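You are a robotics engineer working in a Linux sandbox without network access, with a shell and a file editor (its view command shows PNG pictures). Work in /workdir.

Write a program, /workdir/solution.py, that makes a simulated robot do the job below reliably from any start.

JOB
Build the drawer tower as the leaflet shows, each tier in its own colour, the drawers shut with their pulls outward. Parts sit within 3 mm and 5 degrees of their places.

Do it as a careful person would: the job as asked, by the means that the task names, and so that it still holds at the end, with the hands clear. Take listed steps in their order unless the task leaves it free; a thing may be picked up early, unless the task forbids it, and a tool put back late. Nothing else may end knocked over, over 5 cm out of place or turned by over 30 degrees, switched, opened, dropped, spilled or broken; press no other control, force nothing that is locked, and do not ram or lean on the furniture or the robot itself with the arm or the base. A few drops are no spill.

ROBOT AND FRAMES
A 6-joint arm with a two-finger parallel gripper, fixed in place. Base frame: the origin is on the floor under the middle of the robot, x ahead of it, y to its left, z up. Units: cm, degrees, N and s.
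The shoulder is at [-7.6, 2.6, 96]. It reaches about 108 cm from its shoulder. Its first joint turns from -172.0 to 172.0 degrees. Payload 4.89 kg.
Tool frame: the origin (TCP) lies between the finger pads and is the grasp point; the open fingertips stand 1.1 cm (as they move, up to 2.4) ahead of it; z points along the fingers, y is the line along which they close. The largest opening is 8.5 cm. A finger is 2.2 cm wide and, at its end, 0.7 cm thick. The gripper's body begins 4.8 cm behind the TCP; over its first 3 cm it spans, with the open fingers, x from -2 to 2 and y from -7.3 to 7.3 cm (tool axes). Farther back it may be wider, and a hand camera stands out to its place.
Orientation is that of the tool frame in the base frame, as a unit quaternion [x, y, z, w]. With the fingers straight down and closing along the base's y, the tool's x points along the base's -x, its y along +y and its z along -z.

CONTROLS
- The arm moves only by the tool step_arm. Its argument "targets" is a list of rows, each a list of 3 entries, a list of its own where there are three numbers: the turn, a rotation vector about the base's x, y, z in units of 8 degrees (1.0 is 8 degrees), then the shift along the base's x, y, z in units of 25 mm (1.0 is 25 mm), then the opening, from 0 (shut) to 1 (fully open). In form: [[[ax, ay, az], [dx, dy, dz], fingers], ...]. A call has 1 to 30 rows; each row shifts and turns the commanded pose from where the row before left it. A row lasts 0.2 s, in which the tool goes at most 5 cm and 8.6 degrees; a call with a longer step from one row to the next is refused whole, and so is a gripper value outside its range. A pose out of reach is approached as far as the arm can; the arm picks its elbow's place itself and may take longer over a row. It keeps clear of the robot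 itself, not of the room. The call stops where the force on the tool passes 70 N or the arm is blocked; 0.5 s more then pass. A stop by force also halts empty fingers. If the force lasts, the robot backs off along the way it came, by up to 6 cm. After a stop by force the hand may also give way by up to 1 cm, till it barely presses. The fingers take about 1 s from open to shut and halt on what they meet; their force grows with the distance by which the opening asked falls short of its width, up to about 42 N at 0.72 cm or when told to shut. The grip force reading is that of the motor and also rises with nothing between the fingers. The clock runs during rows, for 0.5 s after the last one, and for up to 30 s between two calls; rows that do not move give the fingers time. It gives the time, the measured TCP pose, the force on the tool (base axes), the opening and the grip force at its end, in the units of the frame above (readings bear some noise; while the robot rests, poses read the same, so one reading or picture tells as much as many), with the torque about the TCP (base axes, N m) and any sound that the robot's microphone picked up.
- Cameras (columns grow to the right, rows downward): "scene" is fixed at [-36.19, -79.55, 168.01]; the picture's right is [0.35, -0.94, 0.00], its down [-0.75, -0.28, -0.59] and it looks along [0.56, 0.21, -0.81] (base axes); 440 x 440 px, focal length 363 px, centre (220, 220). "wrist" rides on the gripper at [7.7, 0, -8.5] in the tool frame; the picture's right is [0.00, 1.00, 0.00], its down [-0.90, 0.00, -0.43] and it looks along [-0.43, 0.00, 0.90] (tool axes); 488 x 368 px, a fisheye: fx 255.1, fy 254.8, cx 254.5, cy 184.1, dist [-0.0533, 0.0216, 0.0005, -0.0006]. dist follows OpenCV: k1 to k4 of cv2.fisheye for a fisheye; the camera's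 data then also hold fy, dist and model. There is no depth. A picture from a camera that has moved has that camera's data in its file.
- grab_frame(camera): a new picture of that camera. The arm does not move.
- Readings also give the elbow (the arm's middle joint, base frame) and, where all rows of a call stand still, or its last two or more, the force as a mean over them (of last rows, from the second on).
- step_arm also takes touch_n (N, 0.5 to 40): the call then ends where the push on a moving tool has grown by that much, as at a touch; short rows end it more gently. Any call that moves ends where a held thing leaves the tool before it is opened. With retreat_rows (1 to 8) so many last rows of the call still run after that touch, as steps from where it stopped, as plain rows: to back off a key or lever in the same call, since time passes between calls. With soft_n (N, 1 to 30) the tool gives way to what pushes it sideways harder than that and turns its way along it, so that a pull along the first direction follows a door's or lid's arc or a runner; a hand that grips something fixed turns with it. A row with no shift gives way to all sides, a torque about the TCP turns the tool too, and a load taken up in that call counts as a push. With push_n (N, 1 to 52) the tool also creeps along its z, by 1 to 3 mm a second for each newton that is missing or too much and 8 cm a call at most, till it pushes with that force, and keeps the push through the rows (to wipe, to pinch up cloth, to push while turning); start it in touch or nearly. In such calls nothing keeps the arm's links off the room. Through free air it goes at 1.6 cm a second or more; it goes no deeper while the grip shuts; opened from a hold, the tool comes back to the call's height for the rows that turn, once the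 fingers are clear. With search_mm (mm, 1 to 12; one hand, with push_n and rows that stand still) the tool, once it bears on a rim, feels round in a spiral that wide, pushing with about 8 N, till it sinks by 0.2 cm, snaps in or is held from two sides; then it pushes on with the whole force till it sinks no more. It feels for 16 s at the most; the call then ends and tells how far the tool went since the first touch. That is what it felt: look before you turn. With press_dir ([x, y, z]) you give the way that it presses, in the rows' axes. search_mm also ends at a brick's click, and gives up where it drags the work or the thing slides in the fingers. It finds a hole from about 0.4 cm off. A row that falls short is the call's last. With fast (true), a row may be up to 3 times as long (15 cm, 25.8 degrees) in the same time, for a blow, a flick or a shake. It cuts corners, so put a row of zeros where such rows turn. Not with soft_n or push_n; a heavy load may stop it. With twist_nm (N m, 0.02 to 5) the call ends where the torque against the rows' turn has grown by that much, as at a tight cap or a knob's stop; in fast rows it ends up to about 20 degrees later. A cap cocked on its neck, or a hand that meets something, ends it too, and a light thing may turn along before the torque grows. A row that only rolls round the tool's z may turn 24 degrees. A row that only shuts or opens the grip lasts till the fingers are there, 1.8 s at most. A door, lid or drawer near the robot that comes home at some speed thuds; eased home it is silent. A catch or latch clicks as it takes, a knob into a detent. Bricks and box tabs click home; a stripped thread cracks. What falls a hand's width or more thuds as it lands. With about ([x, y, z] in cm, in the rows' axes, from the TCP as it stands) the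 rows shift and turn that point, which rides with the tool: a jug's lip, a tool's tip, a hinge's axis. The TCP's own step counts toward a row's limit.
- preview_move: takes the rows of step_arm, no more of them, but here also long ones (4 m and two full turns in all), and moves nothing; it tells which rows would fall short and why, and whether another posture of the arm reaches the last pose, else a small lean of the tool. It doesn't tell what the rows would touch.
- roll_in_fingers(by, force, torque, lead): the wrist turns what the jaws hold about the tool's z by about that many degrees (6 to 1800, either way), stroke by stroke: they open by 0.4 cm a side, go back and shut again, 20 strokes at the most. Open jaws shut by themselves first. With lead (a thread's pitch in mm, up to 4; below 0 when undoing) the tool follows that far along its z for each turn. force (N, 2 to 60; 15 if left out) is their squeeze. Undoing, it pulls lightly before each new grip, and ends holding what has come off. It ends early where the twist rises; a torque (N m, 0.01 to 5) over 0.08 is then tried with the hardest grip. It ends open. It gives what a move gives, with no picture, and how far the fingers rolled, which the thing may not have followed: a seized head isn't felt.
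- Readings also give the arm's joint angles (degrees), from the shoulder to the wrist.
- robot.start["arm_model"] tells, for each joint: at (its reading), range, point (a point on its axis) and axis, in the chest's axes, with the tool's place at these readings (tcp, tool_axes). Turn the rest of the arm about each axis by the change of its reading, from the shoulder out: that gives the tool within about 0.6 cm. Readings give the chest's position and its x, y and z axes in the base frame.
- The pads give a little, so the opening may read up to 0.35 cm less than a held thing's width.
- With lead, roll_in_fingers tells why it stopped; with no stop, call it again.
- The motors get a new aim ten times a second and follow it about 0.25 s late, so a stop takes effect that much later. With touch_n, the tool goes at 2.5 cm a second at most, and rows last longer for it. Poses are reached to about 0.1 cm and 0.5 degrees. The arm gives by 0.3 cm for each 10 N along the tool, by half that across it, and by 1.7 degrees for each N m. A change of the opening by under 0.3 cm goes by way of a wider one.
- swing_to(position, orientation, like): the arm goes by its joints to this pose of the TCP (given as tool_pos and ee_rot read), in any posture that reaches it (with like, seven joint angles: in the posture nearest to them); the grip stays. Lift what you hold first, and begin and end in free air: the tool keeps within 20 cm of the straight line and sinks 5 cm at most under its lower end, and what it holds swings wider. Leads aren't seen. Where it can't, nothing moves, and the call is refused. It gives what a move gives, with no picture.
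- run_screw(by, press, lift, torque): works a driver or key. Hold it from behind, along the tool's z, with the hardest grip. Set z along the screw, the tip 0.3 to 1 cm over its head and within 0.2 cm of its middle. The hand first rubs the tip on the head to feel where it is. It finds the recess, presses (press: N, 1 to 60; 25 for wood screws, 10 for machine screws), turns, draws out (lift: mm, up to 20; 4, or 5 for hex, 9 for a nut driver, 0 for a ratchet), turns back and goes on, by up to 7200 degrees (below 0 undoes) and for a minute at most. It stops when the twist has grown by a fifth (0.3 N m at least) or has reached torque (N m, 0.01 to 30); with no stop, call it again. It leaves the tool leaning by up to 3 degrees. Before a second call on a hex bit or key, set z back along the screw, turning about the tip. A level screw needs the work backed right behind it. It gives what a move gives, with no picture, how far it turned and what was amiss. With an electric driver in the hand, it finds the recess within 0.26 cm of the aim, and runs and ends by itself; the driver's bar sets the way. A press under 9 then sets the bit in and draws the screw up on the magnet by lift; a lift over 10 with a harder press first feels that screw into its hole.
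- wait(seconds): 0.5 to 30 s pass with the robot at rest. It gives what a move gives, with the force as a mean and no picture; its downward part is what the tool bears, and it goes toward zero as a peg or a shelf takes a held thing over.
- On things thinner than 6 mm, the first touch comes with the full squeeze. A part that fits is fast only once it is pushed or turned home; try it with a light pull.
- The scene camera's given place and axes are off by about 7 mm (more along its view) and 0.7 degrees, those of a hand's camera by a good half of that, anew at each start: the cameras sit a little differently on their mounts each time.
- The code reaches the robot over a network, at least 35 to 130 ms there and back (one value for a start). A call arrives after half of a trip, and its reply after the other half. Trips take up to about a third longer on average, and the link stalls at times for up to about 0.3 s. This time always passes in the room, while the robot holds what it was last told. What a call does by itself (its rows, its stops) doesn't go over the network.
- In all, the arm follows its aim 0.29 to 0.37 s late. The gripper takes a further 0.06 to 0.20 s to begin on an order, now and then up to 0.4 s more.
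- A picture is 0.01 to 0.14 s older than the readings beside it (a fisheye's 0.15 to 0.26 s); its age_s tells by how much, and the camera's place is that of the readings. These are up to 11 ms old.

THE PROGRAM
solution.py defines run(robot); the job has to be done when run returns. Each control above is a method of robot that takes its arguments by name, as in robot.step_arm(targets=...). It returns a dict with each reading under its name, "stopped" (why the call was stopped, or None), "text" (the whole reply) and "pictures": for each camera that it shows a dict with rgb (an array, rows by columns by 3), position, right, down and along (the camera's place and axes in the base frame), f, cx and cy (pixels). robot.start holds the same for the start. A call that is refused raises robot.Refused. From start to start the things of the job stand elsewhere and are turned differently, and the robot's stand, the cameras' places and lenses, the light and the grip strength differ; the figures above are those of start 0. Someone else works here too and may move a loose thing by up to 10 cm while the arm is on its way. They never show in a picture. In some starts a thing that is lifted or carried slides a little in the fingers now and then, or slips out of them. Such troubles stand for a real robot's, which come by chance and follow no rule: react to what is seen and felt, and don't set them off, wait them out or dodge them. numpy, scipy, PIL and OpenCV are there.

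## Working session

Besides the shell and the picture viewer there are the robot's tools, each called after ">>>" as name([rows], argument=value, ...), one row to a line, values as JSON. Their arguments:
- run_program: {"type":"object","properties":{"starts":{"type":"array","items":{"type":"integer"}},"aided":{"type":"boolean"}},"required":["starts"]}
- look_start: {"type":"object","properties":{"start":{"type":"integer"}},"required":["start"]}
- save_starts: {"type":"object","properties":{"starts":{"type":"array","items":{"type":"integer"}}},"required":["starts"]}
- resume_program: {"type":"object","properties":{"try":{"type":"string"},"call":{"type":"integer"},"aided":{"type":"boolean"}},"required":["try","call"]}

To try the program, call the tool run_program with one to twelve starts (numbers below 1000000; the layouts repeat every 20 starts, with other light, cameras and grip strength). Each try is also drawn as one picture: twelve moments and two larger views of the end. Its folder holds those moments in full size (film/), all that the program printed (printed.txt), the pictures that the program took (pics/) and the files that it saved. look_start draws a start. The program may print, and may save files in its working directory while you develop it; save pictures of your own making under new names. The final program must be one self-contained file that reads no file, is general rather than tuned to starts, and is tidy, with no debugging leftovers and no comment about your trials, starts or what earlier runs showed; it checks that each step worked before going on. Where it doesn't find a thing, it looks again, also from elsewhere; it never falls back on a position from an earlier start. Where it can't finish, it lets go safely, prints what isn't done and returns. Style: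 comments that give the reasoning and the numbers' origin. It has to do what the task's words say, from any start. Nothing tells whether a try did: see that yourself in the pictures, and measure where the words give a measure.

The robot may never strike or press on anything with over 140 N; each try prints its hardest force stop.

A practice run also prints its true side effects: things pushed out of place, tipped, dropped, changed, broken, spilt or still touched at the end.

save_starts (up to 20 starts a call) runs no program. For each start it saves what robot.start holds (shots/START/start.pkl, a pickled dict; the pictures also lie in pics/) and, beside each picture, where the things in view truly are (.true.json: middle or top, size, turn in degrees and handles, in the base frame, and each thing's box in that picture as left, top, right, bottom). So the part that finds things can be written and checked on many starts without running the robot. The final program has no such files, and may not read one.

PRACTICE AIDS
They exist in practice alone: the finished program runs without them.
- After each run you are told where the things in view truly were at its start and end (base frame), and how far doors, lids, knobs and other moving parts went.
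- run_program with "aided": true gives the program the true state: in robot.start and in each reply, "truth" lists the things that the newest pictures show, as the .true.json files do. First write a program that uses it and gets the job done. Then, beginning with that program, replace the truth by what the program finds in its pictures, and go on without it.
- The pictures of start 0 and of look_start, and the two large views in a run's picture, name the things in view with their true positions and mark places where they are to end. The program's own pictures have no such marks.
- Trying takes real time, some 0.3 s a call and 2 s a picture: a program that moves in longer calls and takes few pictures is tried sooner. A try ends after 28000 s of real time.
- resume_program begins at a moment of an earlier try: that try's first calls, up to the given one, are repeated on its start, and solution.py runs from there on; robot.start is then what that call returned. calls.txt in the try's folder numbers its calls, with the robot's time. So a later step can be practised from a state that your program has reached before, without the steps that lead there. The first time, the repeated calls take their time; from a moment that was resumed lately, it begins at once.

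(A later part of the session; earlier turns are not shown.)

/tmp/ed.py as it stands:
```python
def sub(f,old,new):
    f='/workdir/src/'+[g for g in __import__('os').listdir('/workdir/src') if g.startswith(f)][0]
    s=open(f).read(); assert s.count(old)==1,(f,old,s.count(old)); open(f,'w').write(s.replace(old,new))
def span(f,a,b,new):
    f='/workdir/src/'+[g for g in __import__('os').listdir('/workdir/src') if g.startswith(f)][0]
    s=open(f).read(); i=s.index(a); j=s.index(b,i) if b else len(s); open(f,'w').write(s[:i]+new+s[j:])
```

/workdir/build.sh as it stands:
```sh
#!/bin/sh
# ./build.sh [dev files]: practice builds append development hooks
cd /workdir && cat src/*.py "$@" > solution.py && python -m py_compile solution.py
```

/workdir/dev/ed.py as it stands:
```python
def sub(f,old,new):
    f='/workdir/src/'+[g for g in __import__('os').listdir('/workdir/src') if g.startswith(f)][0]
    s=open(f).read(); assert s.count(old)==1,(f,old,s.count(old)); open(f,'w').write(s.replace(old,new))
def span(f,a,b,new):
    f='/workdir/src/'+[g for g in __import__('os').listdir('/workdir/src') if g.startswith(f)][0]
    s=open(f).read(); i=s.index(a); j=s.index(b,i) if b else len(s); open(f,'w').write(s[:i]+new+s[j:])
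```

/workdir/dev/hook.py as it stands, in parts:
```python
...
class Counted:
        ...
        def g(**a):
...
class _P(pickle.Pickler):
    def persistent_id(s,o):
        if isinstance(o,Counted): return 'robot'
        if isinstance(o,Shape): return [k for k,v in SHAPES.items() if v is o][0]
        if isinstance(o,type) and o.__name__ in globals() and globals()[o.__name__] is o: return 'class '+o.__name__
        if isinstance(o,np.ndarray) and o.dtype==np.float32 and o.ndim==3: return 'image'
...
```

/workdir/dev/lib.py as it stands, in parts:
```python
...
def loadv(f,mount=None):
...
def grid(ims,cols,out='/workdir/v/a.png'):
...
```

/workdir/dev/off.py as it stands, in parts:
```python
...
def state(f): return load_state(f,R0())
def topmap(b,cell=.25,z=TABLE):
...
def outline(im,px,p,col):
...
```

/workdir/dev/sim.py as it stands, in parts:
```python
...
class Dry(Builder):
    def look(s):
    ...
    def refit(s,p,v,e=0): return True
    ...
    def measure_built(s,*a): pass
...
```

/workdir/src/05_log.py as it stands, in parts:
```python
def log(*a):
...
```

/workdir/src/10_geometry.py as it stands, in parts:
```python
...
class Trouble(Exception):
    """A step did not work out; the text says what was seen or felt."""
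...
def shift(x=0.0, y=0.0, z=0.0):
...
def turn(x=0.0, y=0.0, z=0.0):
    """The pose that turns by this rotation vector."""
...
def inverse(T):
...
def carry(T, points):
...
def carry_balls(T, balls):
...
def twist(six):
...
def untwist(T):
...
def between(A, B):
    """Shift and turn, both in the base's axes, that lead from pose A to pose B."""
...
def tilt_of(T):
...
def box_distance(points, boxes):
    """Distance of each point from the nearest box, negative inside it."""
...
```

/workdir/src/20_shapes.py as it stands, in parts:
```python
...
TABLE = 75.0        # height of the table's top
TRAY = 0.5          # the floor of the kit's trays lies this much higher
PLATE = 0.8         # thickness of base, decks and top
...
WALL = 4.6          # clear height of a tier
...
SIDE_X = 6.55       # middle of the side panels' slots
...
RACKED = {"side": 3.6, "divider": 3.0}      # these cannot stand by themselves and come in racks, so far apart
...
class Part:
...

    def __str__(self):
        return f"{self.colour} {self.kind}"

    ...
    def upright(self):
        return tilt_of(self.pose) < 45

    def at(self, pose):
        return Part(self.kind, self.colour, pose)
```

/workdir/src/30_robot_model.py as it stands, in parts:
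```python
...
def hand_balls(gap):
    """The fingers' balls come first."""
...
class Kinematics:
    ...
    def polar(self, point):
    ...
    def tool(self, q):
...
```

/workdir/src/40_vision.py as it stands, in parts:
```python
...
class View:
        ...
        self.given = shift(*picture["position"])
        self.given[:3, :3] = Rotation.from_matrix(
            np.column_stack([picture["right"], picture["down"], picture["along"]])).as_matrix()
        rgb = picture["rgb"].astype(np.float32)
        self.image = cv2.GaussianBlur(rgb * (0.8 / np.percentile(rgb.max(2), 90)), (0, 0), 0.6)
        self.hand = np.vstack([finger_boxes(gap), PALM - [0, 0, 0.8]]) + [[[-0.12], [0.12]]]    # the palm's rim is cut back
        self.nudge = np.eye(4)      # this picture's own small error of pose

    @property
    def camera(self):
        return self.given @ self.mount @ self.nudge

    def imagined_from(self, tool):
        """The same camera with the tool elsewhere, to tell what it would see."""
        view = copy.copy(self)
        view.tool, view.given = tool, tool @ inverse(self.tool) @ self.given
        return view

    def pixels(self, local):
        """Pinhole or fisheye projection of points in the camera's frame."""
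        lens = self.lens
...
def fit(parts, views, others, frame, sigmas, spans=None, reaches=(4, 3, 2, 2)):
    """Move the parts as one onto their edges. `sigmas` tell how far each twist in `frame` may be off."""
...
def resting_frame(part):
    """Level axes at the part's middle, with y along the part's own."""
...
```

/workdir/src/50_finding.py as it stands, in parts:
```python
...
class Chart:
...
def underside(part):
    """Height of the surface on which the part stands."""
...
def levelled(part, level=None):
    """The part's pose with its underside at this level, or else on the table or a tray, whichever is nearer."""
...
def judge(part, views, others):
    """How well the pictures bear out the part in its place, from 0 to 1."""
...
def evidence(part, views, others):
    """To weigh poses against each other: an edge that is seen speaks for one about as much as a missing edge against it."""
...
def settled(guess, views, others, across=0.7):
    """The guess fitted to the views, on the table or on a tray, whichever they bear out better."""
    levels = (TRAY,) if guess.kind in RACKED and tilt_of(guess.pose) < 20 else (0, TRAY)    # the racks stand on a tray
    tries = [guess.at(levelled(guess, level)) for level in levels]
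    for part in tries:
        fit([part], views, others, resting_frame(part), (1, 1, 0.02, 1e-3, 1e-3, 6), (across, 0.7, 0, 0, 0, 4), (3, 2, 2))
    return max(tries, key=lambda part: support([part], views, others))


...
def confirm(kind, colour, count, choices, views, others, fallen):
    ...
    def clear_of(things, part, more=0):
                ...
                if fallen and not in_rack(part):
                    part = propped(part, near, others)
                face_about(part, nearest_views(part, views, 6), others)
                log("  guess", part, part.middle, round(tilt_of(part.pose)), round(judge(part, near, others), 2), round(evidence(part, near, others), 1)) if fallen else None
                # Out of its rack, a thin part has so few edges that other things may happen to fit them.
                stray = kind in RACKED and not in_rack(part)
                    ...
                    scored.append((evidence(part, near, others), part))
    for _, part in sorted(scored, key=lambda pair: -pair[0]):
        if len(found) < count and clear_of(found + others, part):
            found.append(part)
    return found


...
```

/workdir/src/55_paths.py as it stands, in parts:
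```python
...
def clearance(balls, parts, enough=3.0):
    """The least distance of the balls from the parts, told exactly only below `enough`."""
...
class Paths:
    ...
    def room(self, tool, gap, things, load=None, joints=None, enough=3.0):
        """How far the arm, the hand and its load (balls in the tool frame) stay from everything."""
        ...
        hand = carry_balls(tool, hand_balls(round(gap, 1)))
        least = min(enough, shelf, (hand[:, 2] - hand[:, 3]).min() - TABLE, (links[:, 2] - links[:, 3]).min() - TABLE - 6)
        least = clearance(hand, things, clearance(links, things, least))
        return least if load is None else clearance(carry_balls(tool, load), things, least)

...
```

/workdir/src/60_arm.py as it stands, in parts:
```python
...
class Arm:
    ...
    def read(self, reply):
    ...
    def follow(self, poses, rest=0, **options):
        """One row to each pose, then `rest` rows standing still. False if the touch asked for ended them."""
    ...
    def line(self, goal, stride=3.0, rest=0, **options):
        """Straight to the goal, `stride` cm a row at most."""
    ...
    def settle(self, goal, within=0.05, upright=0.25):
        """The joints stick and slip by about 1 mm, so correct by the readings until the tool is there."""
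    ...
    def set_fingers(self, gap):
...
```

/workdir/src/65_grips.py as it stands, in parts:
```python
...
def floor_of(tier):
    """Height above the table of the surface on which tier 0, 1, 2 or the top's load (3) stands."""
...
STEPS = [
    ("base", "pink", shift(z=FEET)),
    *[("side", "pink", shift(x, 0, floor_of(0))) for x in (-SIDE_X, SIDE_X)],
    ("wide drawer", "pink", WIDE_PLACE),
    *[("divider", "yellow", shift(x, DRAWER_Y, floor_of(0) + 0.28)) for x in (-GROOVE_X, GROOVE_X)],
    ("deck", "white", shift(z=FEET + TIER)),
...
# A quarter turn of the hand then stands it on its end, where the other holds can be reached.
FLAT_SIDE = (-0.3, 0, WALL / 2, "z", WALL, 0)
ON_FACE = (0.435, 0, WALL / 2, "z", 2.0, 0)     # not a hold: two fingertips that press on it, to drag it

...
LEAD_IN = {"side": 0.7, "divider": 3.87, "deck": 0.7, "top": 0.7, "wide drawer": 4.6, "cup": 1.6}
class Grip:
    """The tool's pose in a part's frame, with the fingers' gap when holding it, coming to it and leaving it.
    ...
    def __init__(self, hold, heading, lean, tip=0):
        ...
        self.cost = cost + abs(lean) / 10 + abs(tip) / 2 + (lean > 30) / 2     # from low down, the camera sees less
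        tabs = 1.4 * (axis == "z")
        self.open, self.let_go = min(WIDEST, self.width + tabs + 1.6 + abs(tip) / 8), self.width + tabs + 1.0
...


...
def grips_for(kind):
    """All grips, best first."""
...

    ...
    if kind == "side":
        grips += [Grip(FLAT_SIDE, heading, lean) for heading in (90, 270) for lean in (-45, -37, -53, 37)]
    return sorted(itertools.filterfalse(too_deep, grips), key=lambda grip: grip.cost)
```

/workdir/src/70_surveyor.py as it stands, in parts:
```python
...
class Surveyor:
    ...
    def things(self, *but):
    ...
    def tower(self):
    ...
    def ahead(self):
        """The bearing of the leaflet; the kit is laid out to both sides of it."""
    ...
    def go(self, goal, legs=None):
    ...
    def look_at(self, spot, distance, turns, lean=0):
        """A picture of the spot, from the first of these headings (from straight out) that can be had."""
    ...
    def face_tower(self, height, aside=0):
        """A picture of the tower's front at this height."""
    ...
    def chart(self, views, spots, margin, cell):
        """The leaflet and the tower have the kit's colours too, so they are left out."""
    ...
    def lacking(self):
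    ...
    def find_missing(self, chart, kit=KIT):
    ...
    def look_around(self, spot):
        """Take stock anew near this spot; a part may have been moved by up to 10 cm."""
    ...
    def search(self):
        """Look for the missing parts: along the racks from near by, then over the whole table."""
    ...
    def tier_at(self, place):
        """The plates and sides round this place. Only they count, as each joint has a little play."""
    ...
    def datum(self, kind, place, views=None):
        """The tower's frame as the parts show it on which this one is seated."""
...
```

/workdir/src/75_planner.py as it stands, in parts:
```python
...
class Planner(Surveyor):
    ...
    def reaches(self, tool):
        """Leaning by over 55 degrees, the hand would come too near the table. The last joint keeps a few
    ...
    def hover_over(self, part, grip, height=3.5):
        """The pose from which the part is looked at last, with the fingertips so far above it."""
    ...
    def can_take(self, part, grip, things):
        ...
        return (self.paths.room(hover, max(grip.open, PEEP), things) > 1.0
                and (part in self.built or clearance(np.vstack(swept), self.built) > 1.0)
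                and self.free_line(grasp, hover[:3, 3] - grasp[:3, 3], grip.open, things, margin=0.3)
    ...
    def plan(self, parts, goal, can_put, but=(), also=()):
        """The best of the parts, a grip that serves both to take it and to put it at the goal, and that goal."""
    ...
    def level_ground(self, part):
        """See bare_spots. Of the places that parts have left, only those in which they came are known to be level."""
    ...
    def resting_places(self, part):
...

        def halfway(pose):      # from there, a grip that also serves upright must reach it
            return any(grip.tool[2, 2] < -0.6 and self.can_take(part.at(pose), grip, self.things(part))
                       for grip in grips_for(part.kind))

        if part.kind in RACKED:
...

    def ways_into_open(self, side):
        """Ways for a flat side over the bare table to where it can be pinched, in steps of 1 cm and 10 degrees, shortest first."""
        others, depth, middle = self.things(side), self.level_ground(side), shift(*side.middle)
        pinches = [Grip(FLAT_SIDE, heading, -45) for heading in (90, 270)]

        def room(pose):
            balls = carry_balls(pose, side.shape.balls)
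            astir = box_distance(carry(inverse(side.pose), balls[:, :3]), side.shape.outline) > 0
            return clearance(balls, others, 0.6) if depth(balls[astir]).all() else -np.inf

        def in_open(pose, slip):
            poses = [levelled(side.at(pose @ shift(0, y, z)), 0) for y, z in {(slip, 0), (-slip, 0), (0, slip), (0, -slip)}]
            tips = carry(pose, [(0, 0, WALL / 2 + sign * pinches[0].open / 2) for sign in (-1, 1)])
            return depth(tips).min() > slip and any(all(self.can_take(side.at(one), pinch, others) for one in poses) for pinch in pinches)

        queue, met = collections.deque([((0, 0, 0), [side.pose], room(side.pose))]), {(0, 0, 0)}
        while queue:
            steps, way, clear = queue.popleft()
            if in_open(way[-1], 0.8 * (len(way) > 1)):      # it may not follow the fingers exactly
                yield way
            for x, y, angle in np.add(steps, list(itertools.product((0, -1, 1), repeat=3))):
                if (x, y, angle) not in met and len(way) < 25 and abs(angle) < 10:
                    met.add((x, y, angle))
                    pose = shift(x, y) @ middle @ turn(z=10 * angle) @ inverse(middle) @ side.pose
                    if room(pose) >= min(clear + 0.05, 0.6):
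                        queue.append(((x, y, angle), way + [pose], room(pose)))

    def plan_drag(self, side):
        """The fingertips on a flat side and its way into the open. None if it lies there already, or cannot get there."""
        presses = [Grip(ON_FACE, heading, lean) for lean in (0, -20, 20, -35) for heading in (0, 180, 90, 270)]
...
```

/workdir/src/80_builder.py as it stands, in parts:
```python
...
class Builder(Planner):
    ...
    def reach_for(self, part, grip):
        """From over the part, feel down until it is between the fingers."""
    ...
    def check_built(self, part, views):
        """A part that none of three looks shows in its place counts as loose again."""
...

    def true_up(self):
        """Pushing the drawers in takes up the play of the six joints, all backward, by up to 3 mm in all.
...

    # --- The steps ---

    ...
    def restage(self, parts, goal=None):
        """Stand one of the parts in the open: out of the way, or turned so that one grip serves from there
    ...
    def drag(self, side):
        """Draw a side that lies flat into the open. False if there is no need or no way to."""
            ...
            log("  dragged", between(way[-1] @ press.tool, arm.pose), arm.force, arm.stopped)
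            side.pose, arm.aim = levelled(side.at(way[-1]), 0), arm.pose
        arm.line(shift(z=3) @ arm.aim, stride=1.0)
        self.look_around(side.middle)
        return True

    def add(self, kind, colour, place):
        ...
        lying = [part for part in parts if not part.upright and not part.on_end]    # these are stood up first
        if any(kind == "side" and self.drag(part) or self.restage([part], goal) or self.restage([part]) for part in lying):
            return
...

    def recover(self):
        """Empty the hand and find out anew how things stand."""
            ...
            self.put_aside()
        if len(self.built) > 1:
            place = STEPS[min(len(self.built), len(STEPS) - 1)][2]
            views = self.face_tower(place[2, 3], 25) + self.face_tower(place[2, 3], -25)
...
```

```bash
cd /workdir && for s in 060_start1145 060_start1150 055_start1132; do echo "== $s"; grep -B7 -m1 "LOST" runs/$s/log.txt | cut -c1-190; done; python - <<'E'
import glob,re
for f in sorted(glob.glob('/workdir/runs/0[3-6]*/log.txt')):
    if '063_' in f: continue
    t=None;part=None
    L=open(f).read().split('\n')
    for i,l in enumerate(L):
        w=l.split()
        if not w: continue
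        if w[0]=='STEP': part=' '.join(w[1:4]); t=None; m=0
        if w[0]=='gripped': t=None; m=0
        if 'MOVED' in l: m+=1
        if w[0]=='lifted':
            try: t=float(w[-1])
            except: t=None
        if w[0]=='LOST':
            n=[x for x in L[i:i+4] if x.startswith('TROUBLE')]
            try: tt=float(n[0].split()[-1])
            except: tt=None
            print(f.split('/')[-2],part[:28],'dt',None if t is None or tt is None else round(tt-t,1),'slid',m,re.findall(r'\[.*\]',l)[0],re.findall(r'row \d+',l))
E
```

```text
== 060_start1145
  refit 21 pink base 0.95 32.9 [-0.02  0.01 -0.03 -0.   -0.    0.06]
STEP 1 ('side', 'pink') 148.9 call 61
plan pink side 0.0 [-89.34  71.11  26.2   97.31  90.    52.37] [-67.54  31.94 102.85 134.8   90.    -6.23]
  refit 22 pink side 0.73 0.0 [ 0.04  0.01  0.   -0.    0.    0.12]
  gripped 0.87 22.6 [-0.04 -0.04  0.39] [ 0.07 -0.04 -0.07 -0.11 -0.04  0.12]
  lifted 0.87 [-0.06  0.25  0.05] 168.3
  edgewise 23 pink side 8 4.2 [0.03 0.05 0.44]  [-0.04 -0.09  0.02]
  LOST [ 41.89 -50.41  85.86] 0.0 stopped in row 9: the held thing left the tool; the commanded pose is now the measured one
== 060_start1150
  refit 18 pink base 0.98 65.7 [ 0.01 -0.   -0.01 -0.   -0.    0.02]
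STEP 1 ('side', 'pink') 135.1 call 52
plan pink side 0.0 [-49.01  51.93  64.49 116.42  90.    48.04] [-18.08  32.06 102.61 134.67  90.    -6.75]
  refit 19 pink side 0.82 0.0 [ 0.02  0.01  0.01 -0.    0.    0.21]
  gripped 0.87 40.0 [-0.05 -0.1   0.09] [ 0.15 -0.01 -0.04 -0.09 -0.08  0.19]
  lifted 0.87 [-0.17  0.14 -0.06] 152.6
  edgewise 20 pink side 8 3.6 [ 0.03 -0.15  0.16]  [-0.03  0.13 -0.08]
  LOST [67.79 -5.35 89.37] 0.0 None
== 055_start1132
  refit 18 pink base 0.92 51.3 [ 0.02  0.02 -0.01 -0.   -0.    0.12]
STEP 1 ('side', 'pink') 123.8 call 52
plan pink side 0.0 [-84.98  64.42  39.69 104.11  90.    50.05] [-57.12  33.43 100.08 133.51  90.    -6.47]
  refit 19 pink side 0.82 0.0 [ 0.05 -0.    0.   -0.    0.    0.13]
  gripped 0.88 35.0 [-0.13 -0.09 -0.03] [ 0.03 -0.04  0.05  0.11  0.04  0.08]
  lifted 0.88 [ 0.06  0.09 -0.4 ] 143.3
  edgewise 20 pink side 8 4.9 [ 0.05 -0.    0.  ]  [-0.   -0.14 -0.08]
  LOST [ 51.3  -44.24  89.52] 0.0 stopped in row 18: the held thing left the tool; the commanded pose is now the measured one
042_start1006 0 ('base', 'pink') dt 2.5 slid 0 [ 40.83 -54.6   89.61] ['row 7']
046_start1101 9 ('deck', 'blue') dt 3.7 slid 0 [ 69.04 -40.2   92.94] ['row 8']
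046_start1101 12 ('top', 'blue') dt None slid 0 [ 46.62 -38.08  81.89] []
046_start1101 13 ('small drawer', dt None slid 0 [ 20.93 -79.18  82.48] ['row 5']
046_start1101 16 ('small drawer', dt None slid 0 [  9.82 -66.82  82.38] ['row 5']
046_start1110 14 ('small drawer', dt None slid 0 [ 60.78 -40.45  82.45] ['row 5']
047_start1113 3 ('wide drawer', dt 3.0 slid 0 [ 55.39 -51.55  88.15] ['row 8']
047_start1113 3 ('wide drawer', dt 3.2 slid 0 [ 55.17 -57.42  89.92] ['row 9']
047_start1113 14 ('small drawer', dt 3.0 slid 0 [ 25.75 -50.12  89.97] ['row 8']
047_start1117 6 ('deck', 'white') dt 3.8 slid 0 [ 59.32 -30.11  87.21] ['row 8']
053_start1121 TEST ('wide drawer', dt 5.6 slid 0 [ 49.98 -53.27  86.8 ] ['row 20']
054_start1127 5 ('divider', 'yellow') dt None slid 0 [ 10.59 -74.37  84.74] ['row 7']
055_start1131 13 ('small drawer', dt 3.6 slid 0 [ 27.48 -64.42  92.29] ['row 10']
055_start1132 1 ('side', 'pink') dt 5.8 slid 0 [ 51.3  -44.24  89.52] ['row 18']
055_start1138 15 ('small drawer', dt None slid 0 [ 18.36 -66.64  81.81] ['row 5']
055_start1139 0 ('base', 'pink') dt 4.5 slid 0 [ 44.03 -58.54  89.68] ['row 16']
055_start1139 0 ('base', 'pink') dt 3.6 slid 1 [ 44.22 -58.41  92.53] ['row 12']Traceback (most recent call last):
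  File "<stdin>", line 19, in <module>
TypeError: 'NoneType' object is not subscriptable
```

```bash
cd /workdir && for s in 063_start1160 060_start1150 060_start1145 055_start1132 063_start1155; do echo "== $s"; grep -A28 -m1 "TROUBLE \(practice\|a part\)" runs/$s/log.txt | grep -E "guess|around|track|refit.*base|TROUBLE" | cut -c1-110 | head -9; done; echo; grep -A25 "TEST drop white" runs/063_start1163/log.txt | grep -E "guess|around|track|TROUBLE" | cut -c1-110 | head; cat dev/ov.py | head -20
```

```text
== 063_start1160
TROUBLE practice drop call 96 202.8
  track 25 pink base 0.82 [ 0.   -0.01  0.1 ]
  guess pink side [ 44.73 -52.06  79.95] 90 0.45 2.8
  guess pink side [ 51.67 -52.62  76.94] 73 0.69 5.2
  guess pink side [ 29.13 -66.21  76.1 ] 73 0.98 28.3
around [ 31.14 -67.64  77.  ] 3 lacking [('side', 'pink')]
around [ 18.86 -97.98  77.  ] 3 lacking [('side', 'pink')]
== 060_start1150
TROUBLE a part slipped out of the fingers call 64 158.6
  refit 21 pink base 0.95 69.1 [-0.02  0.01  0.01  0.    0.    0.02]
  guess pink side [65.33 -4.71 79.95] 90 0.61 5.5
  guess pink side [66.14 -5.21 80.45] 90 0.45 0.3
  guess pink side [65.74 -2.   75.93] 90 0.9 20.8
  guess pink side [65.74 -2.04 75.94] 90 0.54 4.3
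around [67.79 -5.35 77.  ] 3 lacking [('side', 'pink')]
  guess pink side [ 53.87 -36.07  80.45] 90 0.67 2.1
around [ 71.18 -50.94  77.  ] 3 lacking [('side', 'pink')]
== 060_start1145
TROUBLE a part slipped out of the fingers call 76 176.0
  refit 24 pink base 0.87 37.3 [ 0.04  0.    0.02 -0.   -0.   -0.08]
  guess pink side [ 42.36 -47.51  79.95] 90 0.42 -0.8
  guess pink side [ 45.02 -48.57  75.44] 90 0.96 27.2
  guess pink side [ 45.01 -48.57  75.44] 90 0.47 0.9
around [ 41.89 -50.41  77.  ] 3 lacking []
  track 30 pink base 0.9 [0.03 0.02 0.05]
  track 31 pink base 0.81 [ 0.01  0.01 -0.23]
== 055_start1132
TROUBLE a part slipped out of the fingers call 65 149.1
  refit 21 pink base 0.9 54.0 [ 0.05  0.02  0.   -0.   -0.   -0.01]
around [ 51.3  -44.24  77.  ] 3 lacking [('side', 'pink')]
around [ 29.43 -87.34  77.  ] 3 lacking [('side', 'pink')]
== 063_start1155
TROUBLE practice drop call 68 150.7
  refit 21 pink base 0.56 39.4 [ 0.02  0.03  0.   -0.    0.    0.07]
  guess pink base [ 47.79 -66.02  77.84] 0 0.56 7.1
  guess pink side [ 48.23 -70.21  79.95] 90 0.45 0.1
  guess pink side [ 51.43 -68.21  79.95] 90 0.46 0.5
  guess pink side [ 50.27 -63.74  79.95] 90 0.42 -0.7
  guess pink side [ 52.91 -62.25  76.51] 88 0.95 24.0
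  guess pink side [ 58.24 -52.13  76.52] 89 0.63 4.7
  guess pink side [ 52.64 -61.72  76.4 ] 92 0.57 7.4

TROUBLE practice drop call 353 697.7
  track 76 white deck 0.84 [-0.01 -0.   -0.  ]
  guess white side [ 34.35 -96.79  78.59] 0 0.52 2.1
  guess white side [ 26.7  -87.17  78.59] 0 0.52 1.3
  guess white side [ 49.78 -50.9   79.95] 90 0.45 0.1
  guess white side [ 39.26 -53.7   79.95] 90 0.66 7.5
  guess white side [ 52.57 -49.09  76.17] 100 0.91 19.9
  guess white side [ 52.56 -49.09  75.94] 90 0.51 3.2
around [ 52.48 -52.47  77.  ] 3 lacking []
# python dev/ov.py RUN ids... [-s scale] [-c cols] [-n no overlay]
exec(open('/workdir/dev/lib.py').read())
a=sys.argv[1:]; r=a.pop(0).split(':'); d=glob.glob('/workdir/runs/%s_start%s'%(r[0],r[1] if r[1:] else '*'))[0]; sc=2; cols=2; plain=False; crop=None; ids=[]
while a:
    k=a.pop(0)
    if k=='-s': sc=float(a.pop(0))
    elif k=='-c': cols=int(a.pop(0))
    elif k=='-n': plain=True
    elif k=='-k': crop=[int(x) for x in a.pop(0).split(',')]
    else: ids.append(int(k))
ims=[]
for i in ids:
    f='%s/v%03d.pk'%(d,i); v=loadv(f); ps=[Part(*p) for p in pickle.load(open(f,'rb'))[4] if p[0]!='leaflet']
    im=overlay(v,[] if plain else ps,sc)
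    if crop: im=im[int(crop[1]*sc):int(crop[3]*sc),int(crop[0]*sc):int(crop[2]*sc)]
    ims.append(im)
grid(ims,cols)
```

```bash
cd /workdir && python - <<'E'
exec(open('dev/ed.py').read())
# --- finding
sub('50','''    """The guess fitted to the views, on the table or on a tray, whichever they bear out better."""
    levels = (TRAY,) if guess.kind in RACKED and tilt_of(guess.pose) < 20 else (0, TRAY)    # the racks stand on a tray
''','''    """The guess fitted to the views, on the table or on a tray, whichever they bear out better."""
    levels = (TRAY,) if guess.kind in RACKED and tilt_of(guess.pose) < 20 else (0, TRAY)    # the racks stand on a tray
    if underside(guess) > TABLE + TRAY + 0.3:       # it has fallen onto something
        levels = (underside(guess) - TABLE,)
''')
sub('50','''    for _, part in sorted(scored, key=lambda pair: -pair[0]):
        if len(found) < count and clear_of(found + others, part):
''','''    for weight, part in sorted(scored, key=lambda pair: -pair[0]):
        # A flat side may lie on the base, within its outline. A true one has twice the evidence of a chance fit.
        if len(found) < count and (clear_of(found + others, part) or part.flat and weight > 16):
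''')
sub('20','''    @property
    def on_end(self):
        return self.kind == "side" and abs(self.pose[2, 1]) > 0.7

    def __str__''','''    def __str__''')
sub('20','''        return tilt_of(self.pose) < 45

''','''        return tilt_of(self.pose) < 45

    @property
    def on_end(self):
        return self.kind == "side" and abs(self.pose[2, 1]) > 0.7

    @property
    def flat(self):
        return self.kind == "side" and abs(self.pose[2, 0]) > 0.7

''')
# --- grips
sub('65','''FLAT_SIDE = (-0.3, 0, WALL / 2, "z", WALL, 0)
''','''# Where there is no room for that, upright fingers take it by one of those tabs and lay it down in the open first.
FLAT_SIDE = (-0.3, 0, WALL / 2, "z", WALL, 0)
BY_TAB = [(x, y, WALL / 2 - 0.35, "z", WALL + 0.7, cost) for x, cost in ((-0.25, 2), (-0.1, 3)) for y in (-1.4, 1.4)]
''')
sub('65','tabs = 1.4 * (axis == "z")','tabs = 1.4 * (hold is FLAT_SIDE)')
sub('65','''for lean in (-45, -37, -53, 37)]
''','''for lean in (-45, -37, -53, 37)]
        grips += [Grip(hold, heading, lean) for hold in BY_TAB for heading in (90, 270) for lean in (0, -25, 25)]
''')
sub('55','''        least = min(enough, shelf, (hand[:, 2] - hand[:, 3]).min() - TABLE, (links[:, 2] - links[:, 3]).min() - TABLE - 6)
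''','''        # The table's height is well known, so the fingertips may come nearer to it than to other things.
        table = min((hand[:, 2] - hand[:, 3]).min() + 0.15, (links[:, 2] - links[:, 3]).min() - 6) - TABLE
        least = min(enough, shelf, table)
''')
# --- planner
sub('75','clearance(np.vstack(swept), self.built) > 1.0','clearance(np.vstack(swept), self.built[1:]) > 1.0')
sub('75','''        def halfway(pose):      # from there, a grip that also serves upright must reach it
            return any(grip.tool[2, 2] < -0.6 and self.can_take(part.at(pose), grip, self.things(part))
                       for grip in grips_for(part.kind))
''','''        def halfway(pose):      # from there, a grip must reach it that serves upright, or that stands it on its end
            there = part.at(pose)
            grips = ([Grip(FLAT_SIDE, heading, -45) for heading in (90, 270)] if there.flat
                     else [grip for grip in grips_for(part.kind) if grip.tool[2, 2] < -0.6])
            return any(self.can_take(there, grip, self.things(part)) for grip in grips)
''')
span('75','    def ways_into_open','    def plan_drag','''    def ways_into_open(self, side):
        """Ways for a flat side over the table to where it can be pinched, in steps of 1 cm and 10 degrees, shortest first."""
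        others, depth, middle = self.things(side), self.level_ground(side), shift(*side.middle)
        pinches = [grip for grip in grips_for("side") if grip.width > 1 and grip.cost < 5]

        def fouled(pose):       # how much of it lies against other things or off the bare table; that must get less
            points = carry(pose, side.shape.balls[:, :3])
            gaps = np.min([box_distance(carry(inverse(thing.pose), points), thing.shape.outline) for thing in others], 0)
            return np.clip(1.2 - gaps, 0, 2).sum() + (depth(points) == 0).sum() / 2

        def in_open(pose, slip):
            poses = [pose @ shift(0, y, z) for y, z in {(slip, 0), (-slip, 0), (0, slip), (0, -slip)}]
            tips = carry(pose, [(0, 0, -1.7), (0, 0, WALL + 1)])
            return depth(tips).all() and any(all(self.can_take(side.at(one), pinch, others) for one in poses) for pinch in pinches)

        queue, met = collections.deque([((0, 0, 0), [side.pose])]), {(0, 0, 0)}
        while queue:
            steps, way = queue.popleft()
            if in_open(way[-1], 0.7 * (len(way) > 1)):      # it may not follow the fingers exactly
                yield way
            before = fouled(way[-1])
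            for x, y, angle in np.add(steps, list(itertools.product((0, -1, 1), repeat=3))):
                if (x, y, angle) not in met and len(way) < 22 and abs(angle) < 10:
                    pose = shift(x, y) @ middle @ turn(z=10 * angle) @ inverse(middle) @ side.pose
                    if fouled(pose) < max(before, 0.5):
                        met.add((x, y, angle))
                        queue.append(((x, y, angle), way + [pose]))

''')
# --- builder
sub('80','''            side.pose, arm.aim = levelled(side.at(way[-1]), 0), arm.pose
        arm.line(shift(z=3) @ arm.aim, stride=1.0)
        self.look_around(side.middle)
''','''        self.loose.remove(side)     # it may have come off what propped it up, so it has to be found anew
        arm.aim = arm.pose
        arm.line(shift(z=3) @ arm.aim, stride=1.0)
        self.look_around(arm.pose[:3, 3])
''')
sub('80','''if any(kind == "side" and self.drag(part) or''','''if any(part.flat and self.drag(part) or''')
E
cat dev/flatmc.py
```

```text
exec(open('/workdir/dev/off.py').read())
import time
def log(*a): pass
rng=np.random.default_rng(int(sys.argv[1]))
fs=[f for k in (1,2,7,8,10,11) for f in glob.glob('runs/0[56][045]_start*/s%02d.st'%k) if f[5:8] in ('055','060')]
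for f in rng.permutation(fs)[:25]:
    b=state(f); b.barred=[]; kind,col,place=STEPS[len(b.built)]
    s=[p for p in b.loose if (p.kind,p.colour)==(kind,col)][0]; b.vacated.append(s.at(s.pose)); depth=b.level_ground(s)
    for _ in range(300):
        xy=carry(b.tower,[np.sign(place[0,3])*rng.uniform(9,15),rng.uniform(-5,5),0])
        s.pose=levelled(s.at(shift(*xy[:2])@turn(z=yaw_of(b.tower)+rng.normal(0,30)+180*rng.integers(2))@resting('side',turn(y=-90))),0)
        balls=carry_balls(s.pose,s.shape.balls)
        if clearance(balls,b.things(s))>0 and (depth(balls)>0).mean()>.9: break
    else: print(f,'no room'); continue
    goal=b.tower@place; b.pick=lambda *a:None; b.lay_down=lambda *a:None
    t=time.time(); p=b.plan_drag(s); at=carry(inverse(b.tower),s.middle)
    if p: s.pose=levelled(s.at(p[1][-1]),0)
    print(f[5:],at[:2],'drag',p and len(p[1]),round(time.time()-t),'restage',b.restage([s],goal) or ('via' if b.restage([s]) else False),round(time.time()-t),flush=True)
```

```bash
cd /workdir && python - <<'E'
exec(open('dev/ed.py').read())
span('80','    def true_up(self):','    # --- The steps ---','''    def measure_lean(self, base, top):
        """How far the top is shifted and turned against the base, both measured in one picture."""
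        views = self.face_tower(floor_of(1) + 2)
        self.datum("deck", shift(z=floor_of(1)), views)
        seen = [part.at(part.pose) for part in (base, top)]
        for trial, part in zip(seen, (base, top)):
            fit([trial], views, self.things(part), trial.pose, (0.3, 0.3, 1e-3, 1e-3, 1e-3, 1), (0.35, 0.35, 0, 0, 0, 0), (3, 2, 2))
        log("  lean", views[0].id, untwist(inverse(seen[0].pose) @ seen[1].pose))
        return untwist(inverse(seen[0].pose) @ seen[1].pose) * (1, 1, 0, 0, 0, 1)

    def true_up(self):
        """Pushing the drawers in takes up the play of the six joints, mostly backward, by up to 3 mm in all.
        So the fingers take the top by its rim and draw it over the base again."""
        arm = self.arm
        base, top = (next(part for part in self.built if part.kind == kind) for kind in ("base", "top"))
        for limit in (0.1, 0.18, None):
            # The tiers in between lag behind the top, so that is to end half a millimetre ahead.
            lean = self.measure_lean(base, top) + (0, 0.05, 0, 0, 0, 0)
            grip = next((grip for grip in grips_for("top") if abs(grip.tool[1, 1]) > 0.9 and self.can_take(top, grip, self.things(top))), None)
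            final = limit is None or grip is None
            if np.hypot(lean[0], abs(lean[1]) + SIDE_X * np.radians(abs(lean[5]))) < (0.3 if final else limit):
                return
            if final:
                raise Trouble("the tower's top does not stand right over its base")
            self.go(self.hover_over(top, grip))
            self.datum("cup", top.place @ shift(z=PLATE), [self.look()])
            most = np.array([0.2, 0.33, 0, 0, 0, 1])
            goal = top.pose @ twist(-lean.clip(-most, most))
            self.reach_for(top.at(goal), grip)
            along, _, down = untwist(inverse(top.pose @ grip.tool) @ arm.pose)[:3]
            arm.set_fingers(0)
            arm.follow([], 2)
            arm.settle(goal @ grip.tool @ shift(along, 0, down), within=0.04)
            log("  trued", arm.gap, arm.force, between(goal @ grip.tool @ shift(along, 0, down), arm.pose))
            arm.set_fingers(grip.open)
            arm.follow([], 1)
            arm.line(shift(z=5) @ arm.aim, stride=1.0)

''')
span('80','''        if len(self.built) > 1:
            place = STEPS''','    def persist','''        self.look_around(spot)      # first, as a dropped part may hide some of the tower
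        if len(self.built) == 1:    # someone may have moved the bare base
            base = self.built[0]
            if not self.refit(base, self.look_at(base.middle, 26, [0, 30, -30])):
                self.vacated.append(self.built.pop())
                self.look_around(base.middle)
        if self.built:
            self.check_tower(*STEPS[min(len(self.built), len(STEPS) - 1)])
        self.search()

''')
sub('80','''    def recover(self):''','''    def check_tower(self, kind, colour, place):
        """Measure the tower anew. If the part that comes next is missing, it may have dropped into its place or onto it."""
        views = self.face_tower(place[2, 3], 25) + self.face_tower(place[2, 3], -25)
        self.measure_built(self.tier_at(place), self.built, views)
        if kind in LEAD_IN and (kind, colour) in self.lacking():
            tries = [Part(kind, colour, shift(z=z) @ self.datum(kind, place) @ place) for z in (0, LEAD_IN[kind])]
            for part in tries:
                fit([part], views, self.things(), part.pose, (1, 1, 0.05, 1, 1, 5), (1.3, 1.3, 0, 0, 0, 8))
            part = max(tries, key=lambda part: evidence(part, views, self.things()))
            log("  on tower", views[0].id, part, round(judge(part, views, self.things()), 2), untwist(inverse(self.tower @ place) @ part.pose))
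            if judge(part, views, self.things()) < 0.75:
                return
            if part is tries[0]:
                part.place = place
                self.built.append(part)
                self.check_built(part, views)
            else:
                self.loose.append(part)

    def recover(self):''')
E
./build.sh dev/hook.py
cat > dev/t74.py <<'E'
exec(open('/workdir/dev/off.py').read())
import re
for d in sorted(glob.glob('runs/063_start*'))+['runs/064_start1171']:
    L=open(d+'/log.txt').read().split('\n'); step=0
    for i,l in enumerate(L):
        if l.startswith('STEP'): step=int(l.split()[1])
        if l.startswith('TROUBLE practice') or l.startswith('TROUBLE a part'):
            tr=[x for x in L[i:i+4] if x.startswith('  track')]
            if not tr or step<2: continue
            n=int(tr[0].split()[1]); b=state(d+'/t%02d0.st'%step); b.held=None
            vs=[loadv(d+'/v%03d.pk'%k) for k in(n,n+1)]; it=itertools.cycle(vs); b.face_tower=lambda *a:[next(it)]
            print(d,step)
            try: b.check_tower(*STEPS[step])
            except Trouble as t: print('T',t)
E
python dev/t74.py | cut -c1-130; grep -E "TEST|TROUBLE|track|refit.*base" runs/063_start1157/log.txt | head -12 | cut -c1-120
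```

```text
runs/063_start1154 3
  track 030 pink base 0.46 [ 0.   -0.01  0.16]
  on tower 030 pink wide drawer 0.27 [ 0.61  0.16  4.62 -0.11  0.52 -3.67]
runs/063_start1156 3
  track 033 pink base 0.48 [ 0.01  0.03 -0.08]
  on tower 033 pink wide drawer 0.81 [-0.12 -0.19  0.01  0.1  -0.28 -0.19]
  track 033 pink base 0.48 [ 0.01  0.   -0.04]
  check 033 pink wide drawer 0.78 [-0.08 -0.17  0.03  0.01  0.05 -0.21] 
runs/063_start1158 2
  track 025 pink base 0.86 [0.04 0.01 0.01]
  on tower 025 pink side 0.15 [ 0.2  -0.17  0.7   0.34  0.17  1.95]
runs/063_start1159 2
  track 025 pink base 0.92 [ 0.01  0.   -0.  ]
  on tower 025 pink side 0.27 [ 0.23 -0.89  0.02  0.7  -0.02  8.64]
runs/063_start1160 2
  track 025 pink base 0.82 [ 0.   -0.01  0.1 ]
  on tower 025 pink side 0.27 [-0.58  1.   -0.01  0.05 -0.53  6.34]
runs/063_start1161 2
  track 025 pink base 0.86 [0.03 0.02 0.05]
  on tower 025 pink side 0.01 [ 0.6   0.24  0.69  0.3  -0.29  4.92]
runs/063_start1163 2
  track 025 pink base 0.88 [ 0.03  0.01 -0.03]
  on tower 025 pink side 0.11 [-0.19  1.25  0.   -0.07 -0.55  4.93]
runs/063_start1163 6
  track 062 pink base 0.86 [ 0.03 -0.04 -0.02]
  on tower 062 white deck 0.23 [-0.02 -0.49  0.01  0.49 -0.38 -1.49]
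runs/063_start1163 7
  track 076 white deck 0.84 [-0.01 -0.   -0.  ]
  on tower 076 white side 0.3 [-0.15 -0.77 -0.02  0.93 -0.33 -0.85]
runs/063_start1164 2
  track 030 pink base 0.9 [ 0.04  0.04 -0.06]
  on tower 030 pink side 0.25 [ 0.05 -0.28  0.73 -0.48  0.81  1.96]
runs/063_start1165 2
  track 025 pink base 0.91 [ 0.01 -0.   -0.16]
  on tower 025 pink side 0.14 [ 0.29 -0.26  0.76  0.38 -1.62 -0.74]
runs/064_start1171 5
  track 039 pink base 0.88 [ 0.01  0.01 -0.  ]
  on tower 039 yellow divider 0.0 [ 0.79  0.44  0.   -0.03  0.03  5.22]
runs/064_start1171 16
  track 119 blue deck 0.86 [ 0.01  0.01 -0.23]
TEST steps [1, 7]
  refit 14 pink base 0.96 32.1 [ 0.06 -0.01  0.   -0.    0.   -0.09]
  refit 18 pink base 0.92 35.3 [ 0.03 -0.04 -0.    0.   -0.   -0.13]
TEST drop pink side [ 50.24 -56.36  82.68] [-6.91 -0.75  7.68]
TROUBLE practice drop call 73 176.1
  refit 21 pink base 0.85 38.8 [ 0.01 -0.02 -0.    0.    0.   -0.02]
TROUBLE the hand met something on its way call 120 284.7
  refit 40 pink base 0.88 43.3 [-0.03  0.   -0.   -0.    0.   -0.02]
TROUBLE the hand met something on its way call 175 410.5
  refit 59 pink base 0.84 46.7 [ 0.02  0.01 -0.    0.    0.    0.03]
TROUBLE the hand met something on its way call 236 546.2
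  refit 79 pink base 0.76 46.6 [-0.    0.03  0.01  0.   -0.   -0.02]
```

```bash
cd /workdir && cat > dev/t75.py <<'E'
exec(open('/workdir/dev/off.py').read())
def log(*a): pass
import re
def chain(b,s,goal,name):
    out=[]; t=time.time()
    def pick(p,g): out.append('pick w%.1f c%.1f'%(g.width,g.cost))
    def lay(way): s.pose=way; out.append('lay %s r%.0f'%('flat' if s.flat else 'end' if s.on_end else 'rack',b.kinematics.polar(s.middle)[0]))
    b.pick=pick; b.lay_down=lay
    for _ in range(6):
        if s.flat:
            p=b.plan_drag(s)
            if p:
                d=between(s.pose,p[1][-1]); out.append('drag %d'%(len(p[1])-1)); s.pose=p[1][-1]
                R=resting_frame(s); loc=inverse(R)@s.pose; loc[:3,:3]=np.round(loc[:3,:3]); m=s.middle; s.pose=R@loc; s.pose=shift(*(m-s.middle))@s.pose; s.pose=levelled(s,0); continue
            if not(b.restage([s],goal) or b.restage([s])): out.append('STUCK'); break
        elif b.plan([s],goal,b.can_build): out.append('BUILD'); break
        elif not b.restage([s],goal): out.append('STUCK2'); break
    print(name,'; '.join(out),round(time.time()-t),flush=True)
if __name__=='__main__':
  for r,st in [('063_start1158',2),('063_start1159',2),('063_start1164',2),('063_start1160',2),('063_start1155',1),('063_start1162',1),('063_start1163',7),('060_start1145',1),('060_start1150',1)]:
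    d='runs/'+r; b=state(d+'/t%02d0.st'%st); b.held=None; b.barred=[]; n=_n[0]
    vs=[loadv(d+'/v%03d.pk'%k) for k in range(n+1,n+6)]; vs=vs[1:4] if st==1 else vs[2:5]
    kind,col,place=STEPS[st]; spot=b.arm.pose[:3,3]
    b.find_missing(b.chart(vs,spot,22,.3))
    s=[p for p in b.loose if p.flat]
    if not s: print(r,'not found'); continue
    chain(b,s[0],b.tower@place,'%s %s tilt %d'%(r,carry(inverse(b.tower),s[0].middle),tilt_of(s[0].pose)))
E
python dev/t75.py
```

```text
063_start1158 [ 8.87 -0.66  1.06] tilt 77 pick w4.6 c4.2; lay end r61; BUILD 2
063_start1159 [10.78 -0.04  0.46] tilt 90 STUCK 38
063_start1164 [10.55 -0.47  0.47] tilt 90 STUCK 43
063_start1160 [ 8.32 -0.67  1.09] tilt 73 pick w4.6 c3.7; lay end r59; BUILD 2
063_start1155 not found
063_start1162 [10.47 12.05  0.91] tilt 74 STUCK 22
063_start1163 [-10.39  -1.3    1.14] tilt 96 drag 5; pick w4.6 c4.2; lay end r65; BUILD 6
060_start1145 [-10.7   -0.07   0.46] tilt 90 drag 2; pick w4.6 c3.7; lay end r71; BUILD 4
060_start1150 [-10.14  -2.62   0.94] tilt 90 pick w4.6 c3.7; lay end r61; BUILD 2
```

```bash
cd /workdir && sed -n 1,45p src/30_robot_model.py && cat > dev/t76.py <<'E'
exec(open('/workdir/dev/off.py').read())
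b=state('runs/063_start1159/t021.st')
s=[p for p in b.loose if p.flat][0]
s.pose=shift(*b.tower[:3,1]*10)@s.pose; print(b.kinematics.polar(s.middle))
for g in grips_for('side'):
    if g.width>5 and g.cost<3.5:
        G=s.pose@g.taking; hb=carry_balls(G,hand_balls(round(g.open,1)))
        print(g.cost,g.open,b.reaches(G),round(b.paths.room(G,g.open,b.things(s)),2),round(b.paths.room(G,g.open,[s]),2),round((hb[:,2]-hb[:,3]).min(),2),b.can_take(s,g,b.things(s)))
E
python dev/t76.py
```

```text
# ---------------------------------------------------------------------------
# The robot's own shape and joints.
# ---------------------------------------------------------------------------

WIDEST = 8.5


def tip_ahead(gap):
    """How far the fingertips stand ahead of the TCP: they swing on 5.68 cm links (1.1 open, 2.4 shut)."""
    return np.sqrt(5.68 ** 2 - (gap / 2 - 0.55) ** 2) - 3.21


def finger_boxes(gap):
    """Pads, fingers and their links in the tool frame."""
    half, tip = gap / 2, tip_ahead(gap)
    boxes = [(-1.1, 1.1, half, half + 0.75, tip - 3.75, tip),
             (-0.8, 0.8, half + 0.7, half + 1.25, tip - 3.75, tip - 1.5)]
    swing = np.radians(46 * (1 - gap / WIDEST) - 7)
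    crank = 3.06 + 3.17 * np.cos(swing), -8.35 + 3.17 * np.sin(swing)
    inner, outer = (half + 0.77, tip - 4.45), (half + 2.57, tip - 5.1)
    for begin, end, width in (((1.32, -7.75), inner, 1.95), (inner, outer, 1.35), (outer, crank, 1.1)):
        boxes += [(-width, width, y - 0.55, y + 0.55, z - 0.55, z + 0.55) for y, z in np.linspace(begin, end, 6)]
    return as_corners(mirrored(boxes, 1))


def as_corners(boxes):
    return np.array(boxes, float).reshape(-1, 3, 2).transpose(0, 2, 1)


PALM = as_corners([(-2, 2, -4.2, 4.2, -9, -4.8), (-3.2, 3.2, -4.2, 4.2, -10, -7.8), (-3.9, 3.9, -4.2, 4.2, -19, -10)])
CAMERA_CASE = as_corners([(3.9, 10.8, -2.6, 2.6, -14, -7.0)])


@functools.cache
def hand_balls(gap):
    """The fingers' balls come first."""
    return np.vstack([balls_in(finger_boxes(gap), 0.55), balls_in(np.vstack([PALM, CAMERA_CASE]), 1.2)])


class Kinematics:
    """The arm with its elbow up and its wrist ahead, the posture that reaches farthest."""

    def __init__(self, start):
        model = start["arm_model"]
        point, axis = np.array(model["point"]), np.array(model["axis"])
(78.19188769475728, np.float64(-67.28775113904746))
2.0 6.9 True -0.27 0.7 75.58 False
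2.0 6.9 True -0.27 0.7 75.58 False
2.0 6.9 True -0.35 0.7 75.58 False
2.0 6.9 True -0.35 0.7 75.58 False
3.0 6.9 True -0.27 0.76 75.73 False
3.0 6.9 True -0.27 0.76 75.73 False
3.0 6.9 True -0.44 0.76 75.73 False
3.0 6.9 True -0.44 0.76 75.73 False
```

```bash
cd /workdir && cat > dev/t76.py <<'E'
exec(open('/workdir/dev/off.py').read())
ims=[]
for f in ('1159/t021','1164/t021'):
    b=state('runs/063_start%s.st'%f)
    s=[p for p in b.loose if p.flat][0]
    seen=[]; why=collections.Counter(); ct=b.can_take
    def can(p,g,th):
        if g.cost==2:
            seen.append(p.middle); G=p.pose@g.taking
            if b.reaches(G):
                r=[(b.paths.room(G,g.open,[t]),str(t)) for t in th]; why[min(r)[1] if min(r)[0]<.3 else 'ok' if ct(p,g,th) else 'other']+=1
            else: why['reach']+=1
        return False
    b.can_take=can
    list(b.ways_into_open(s)); print(len(seen),why)
    im,px,ch=topmap(b); d=b.level_ground(s); bare=d(ch.xy)>0; im[~bare]=im[~bare]*.55
    for p in b.things(): outline(im,px,p,(0,255,0))
    for m in seen: cv2.circle(im,px(m),0,(0,0,255),-1)
    x,y=px(b.tower[:3,3]); im=np.pad(im,((200,200),(200,200),(0,0)))[y+90:y+310,x+90:x+310]; ims.append(cv2.resize(im,None,fx=2,fy=2))
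grid(ims,2)
E
timeout 500 python dev/t76.py
```

```text
32 Counter({'pink base': 32})
3064 Counter({'ok': 2103, 'pink base': 764, 'reach': 105, 'other': 56, 'pink side': 36})
```

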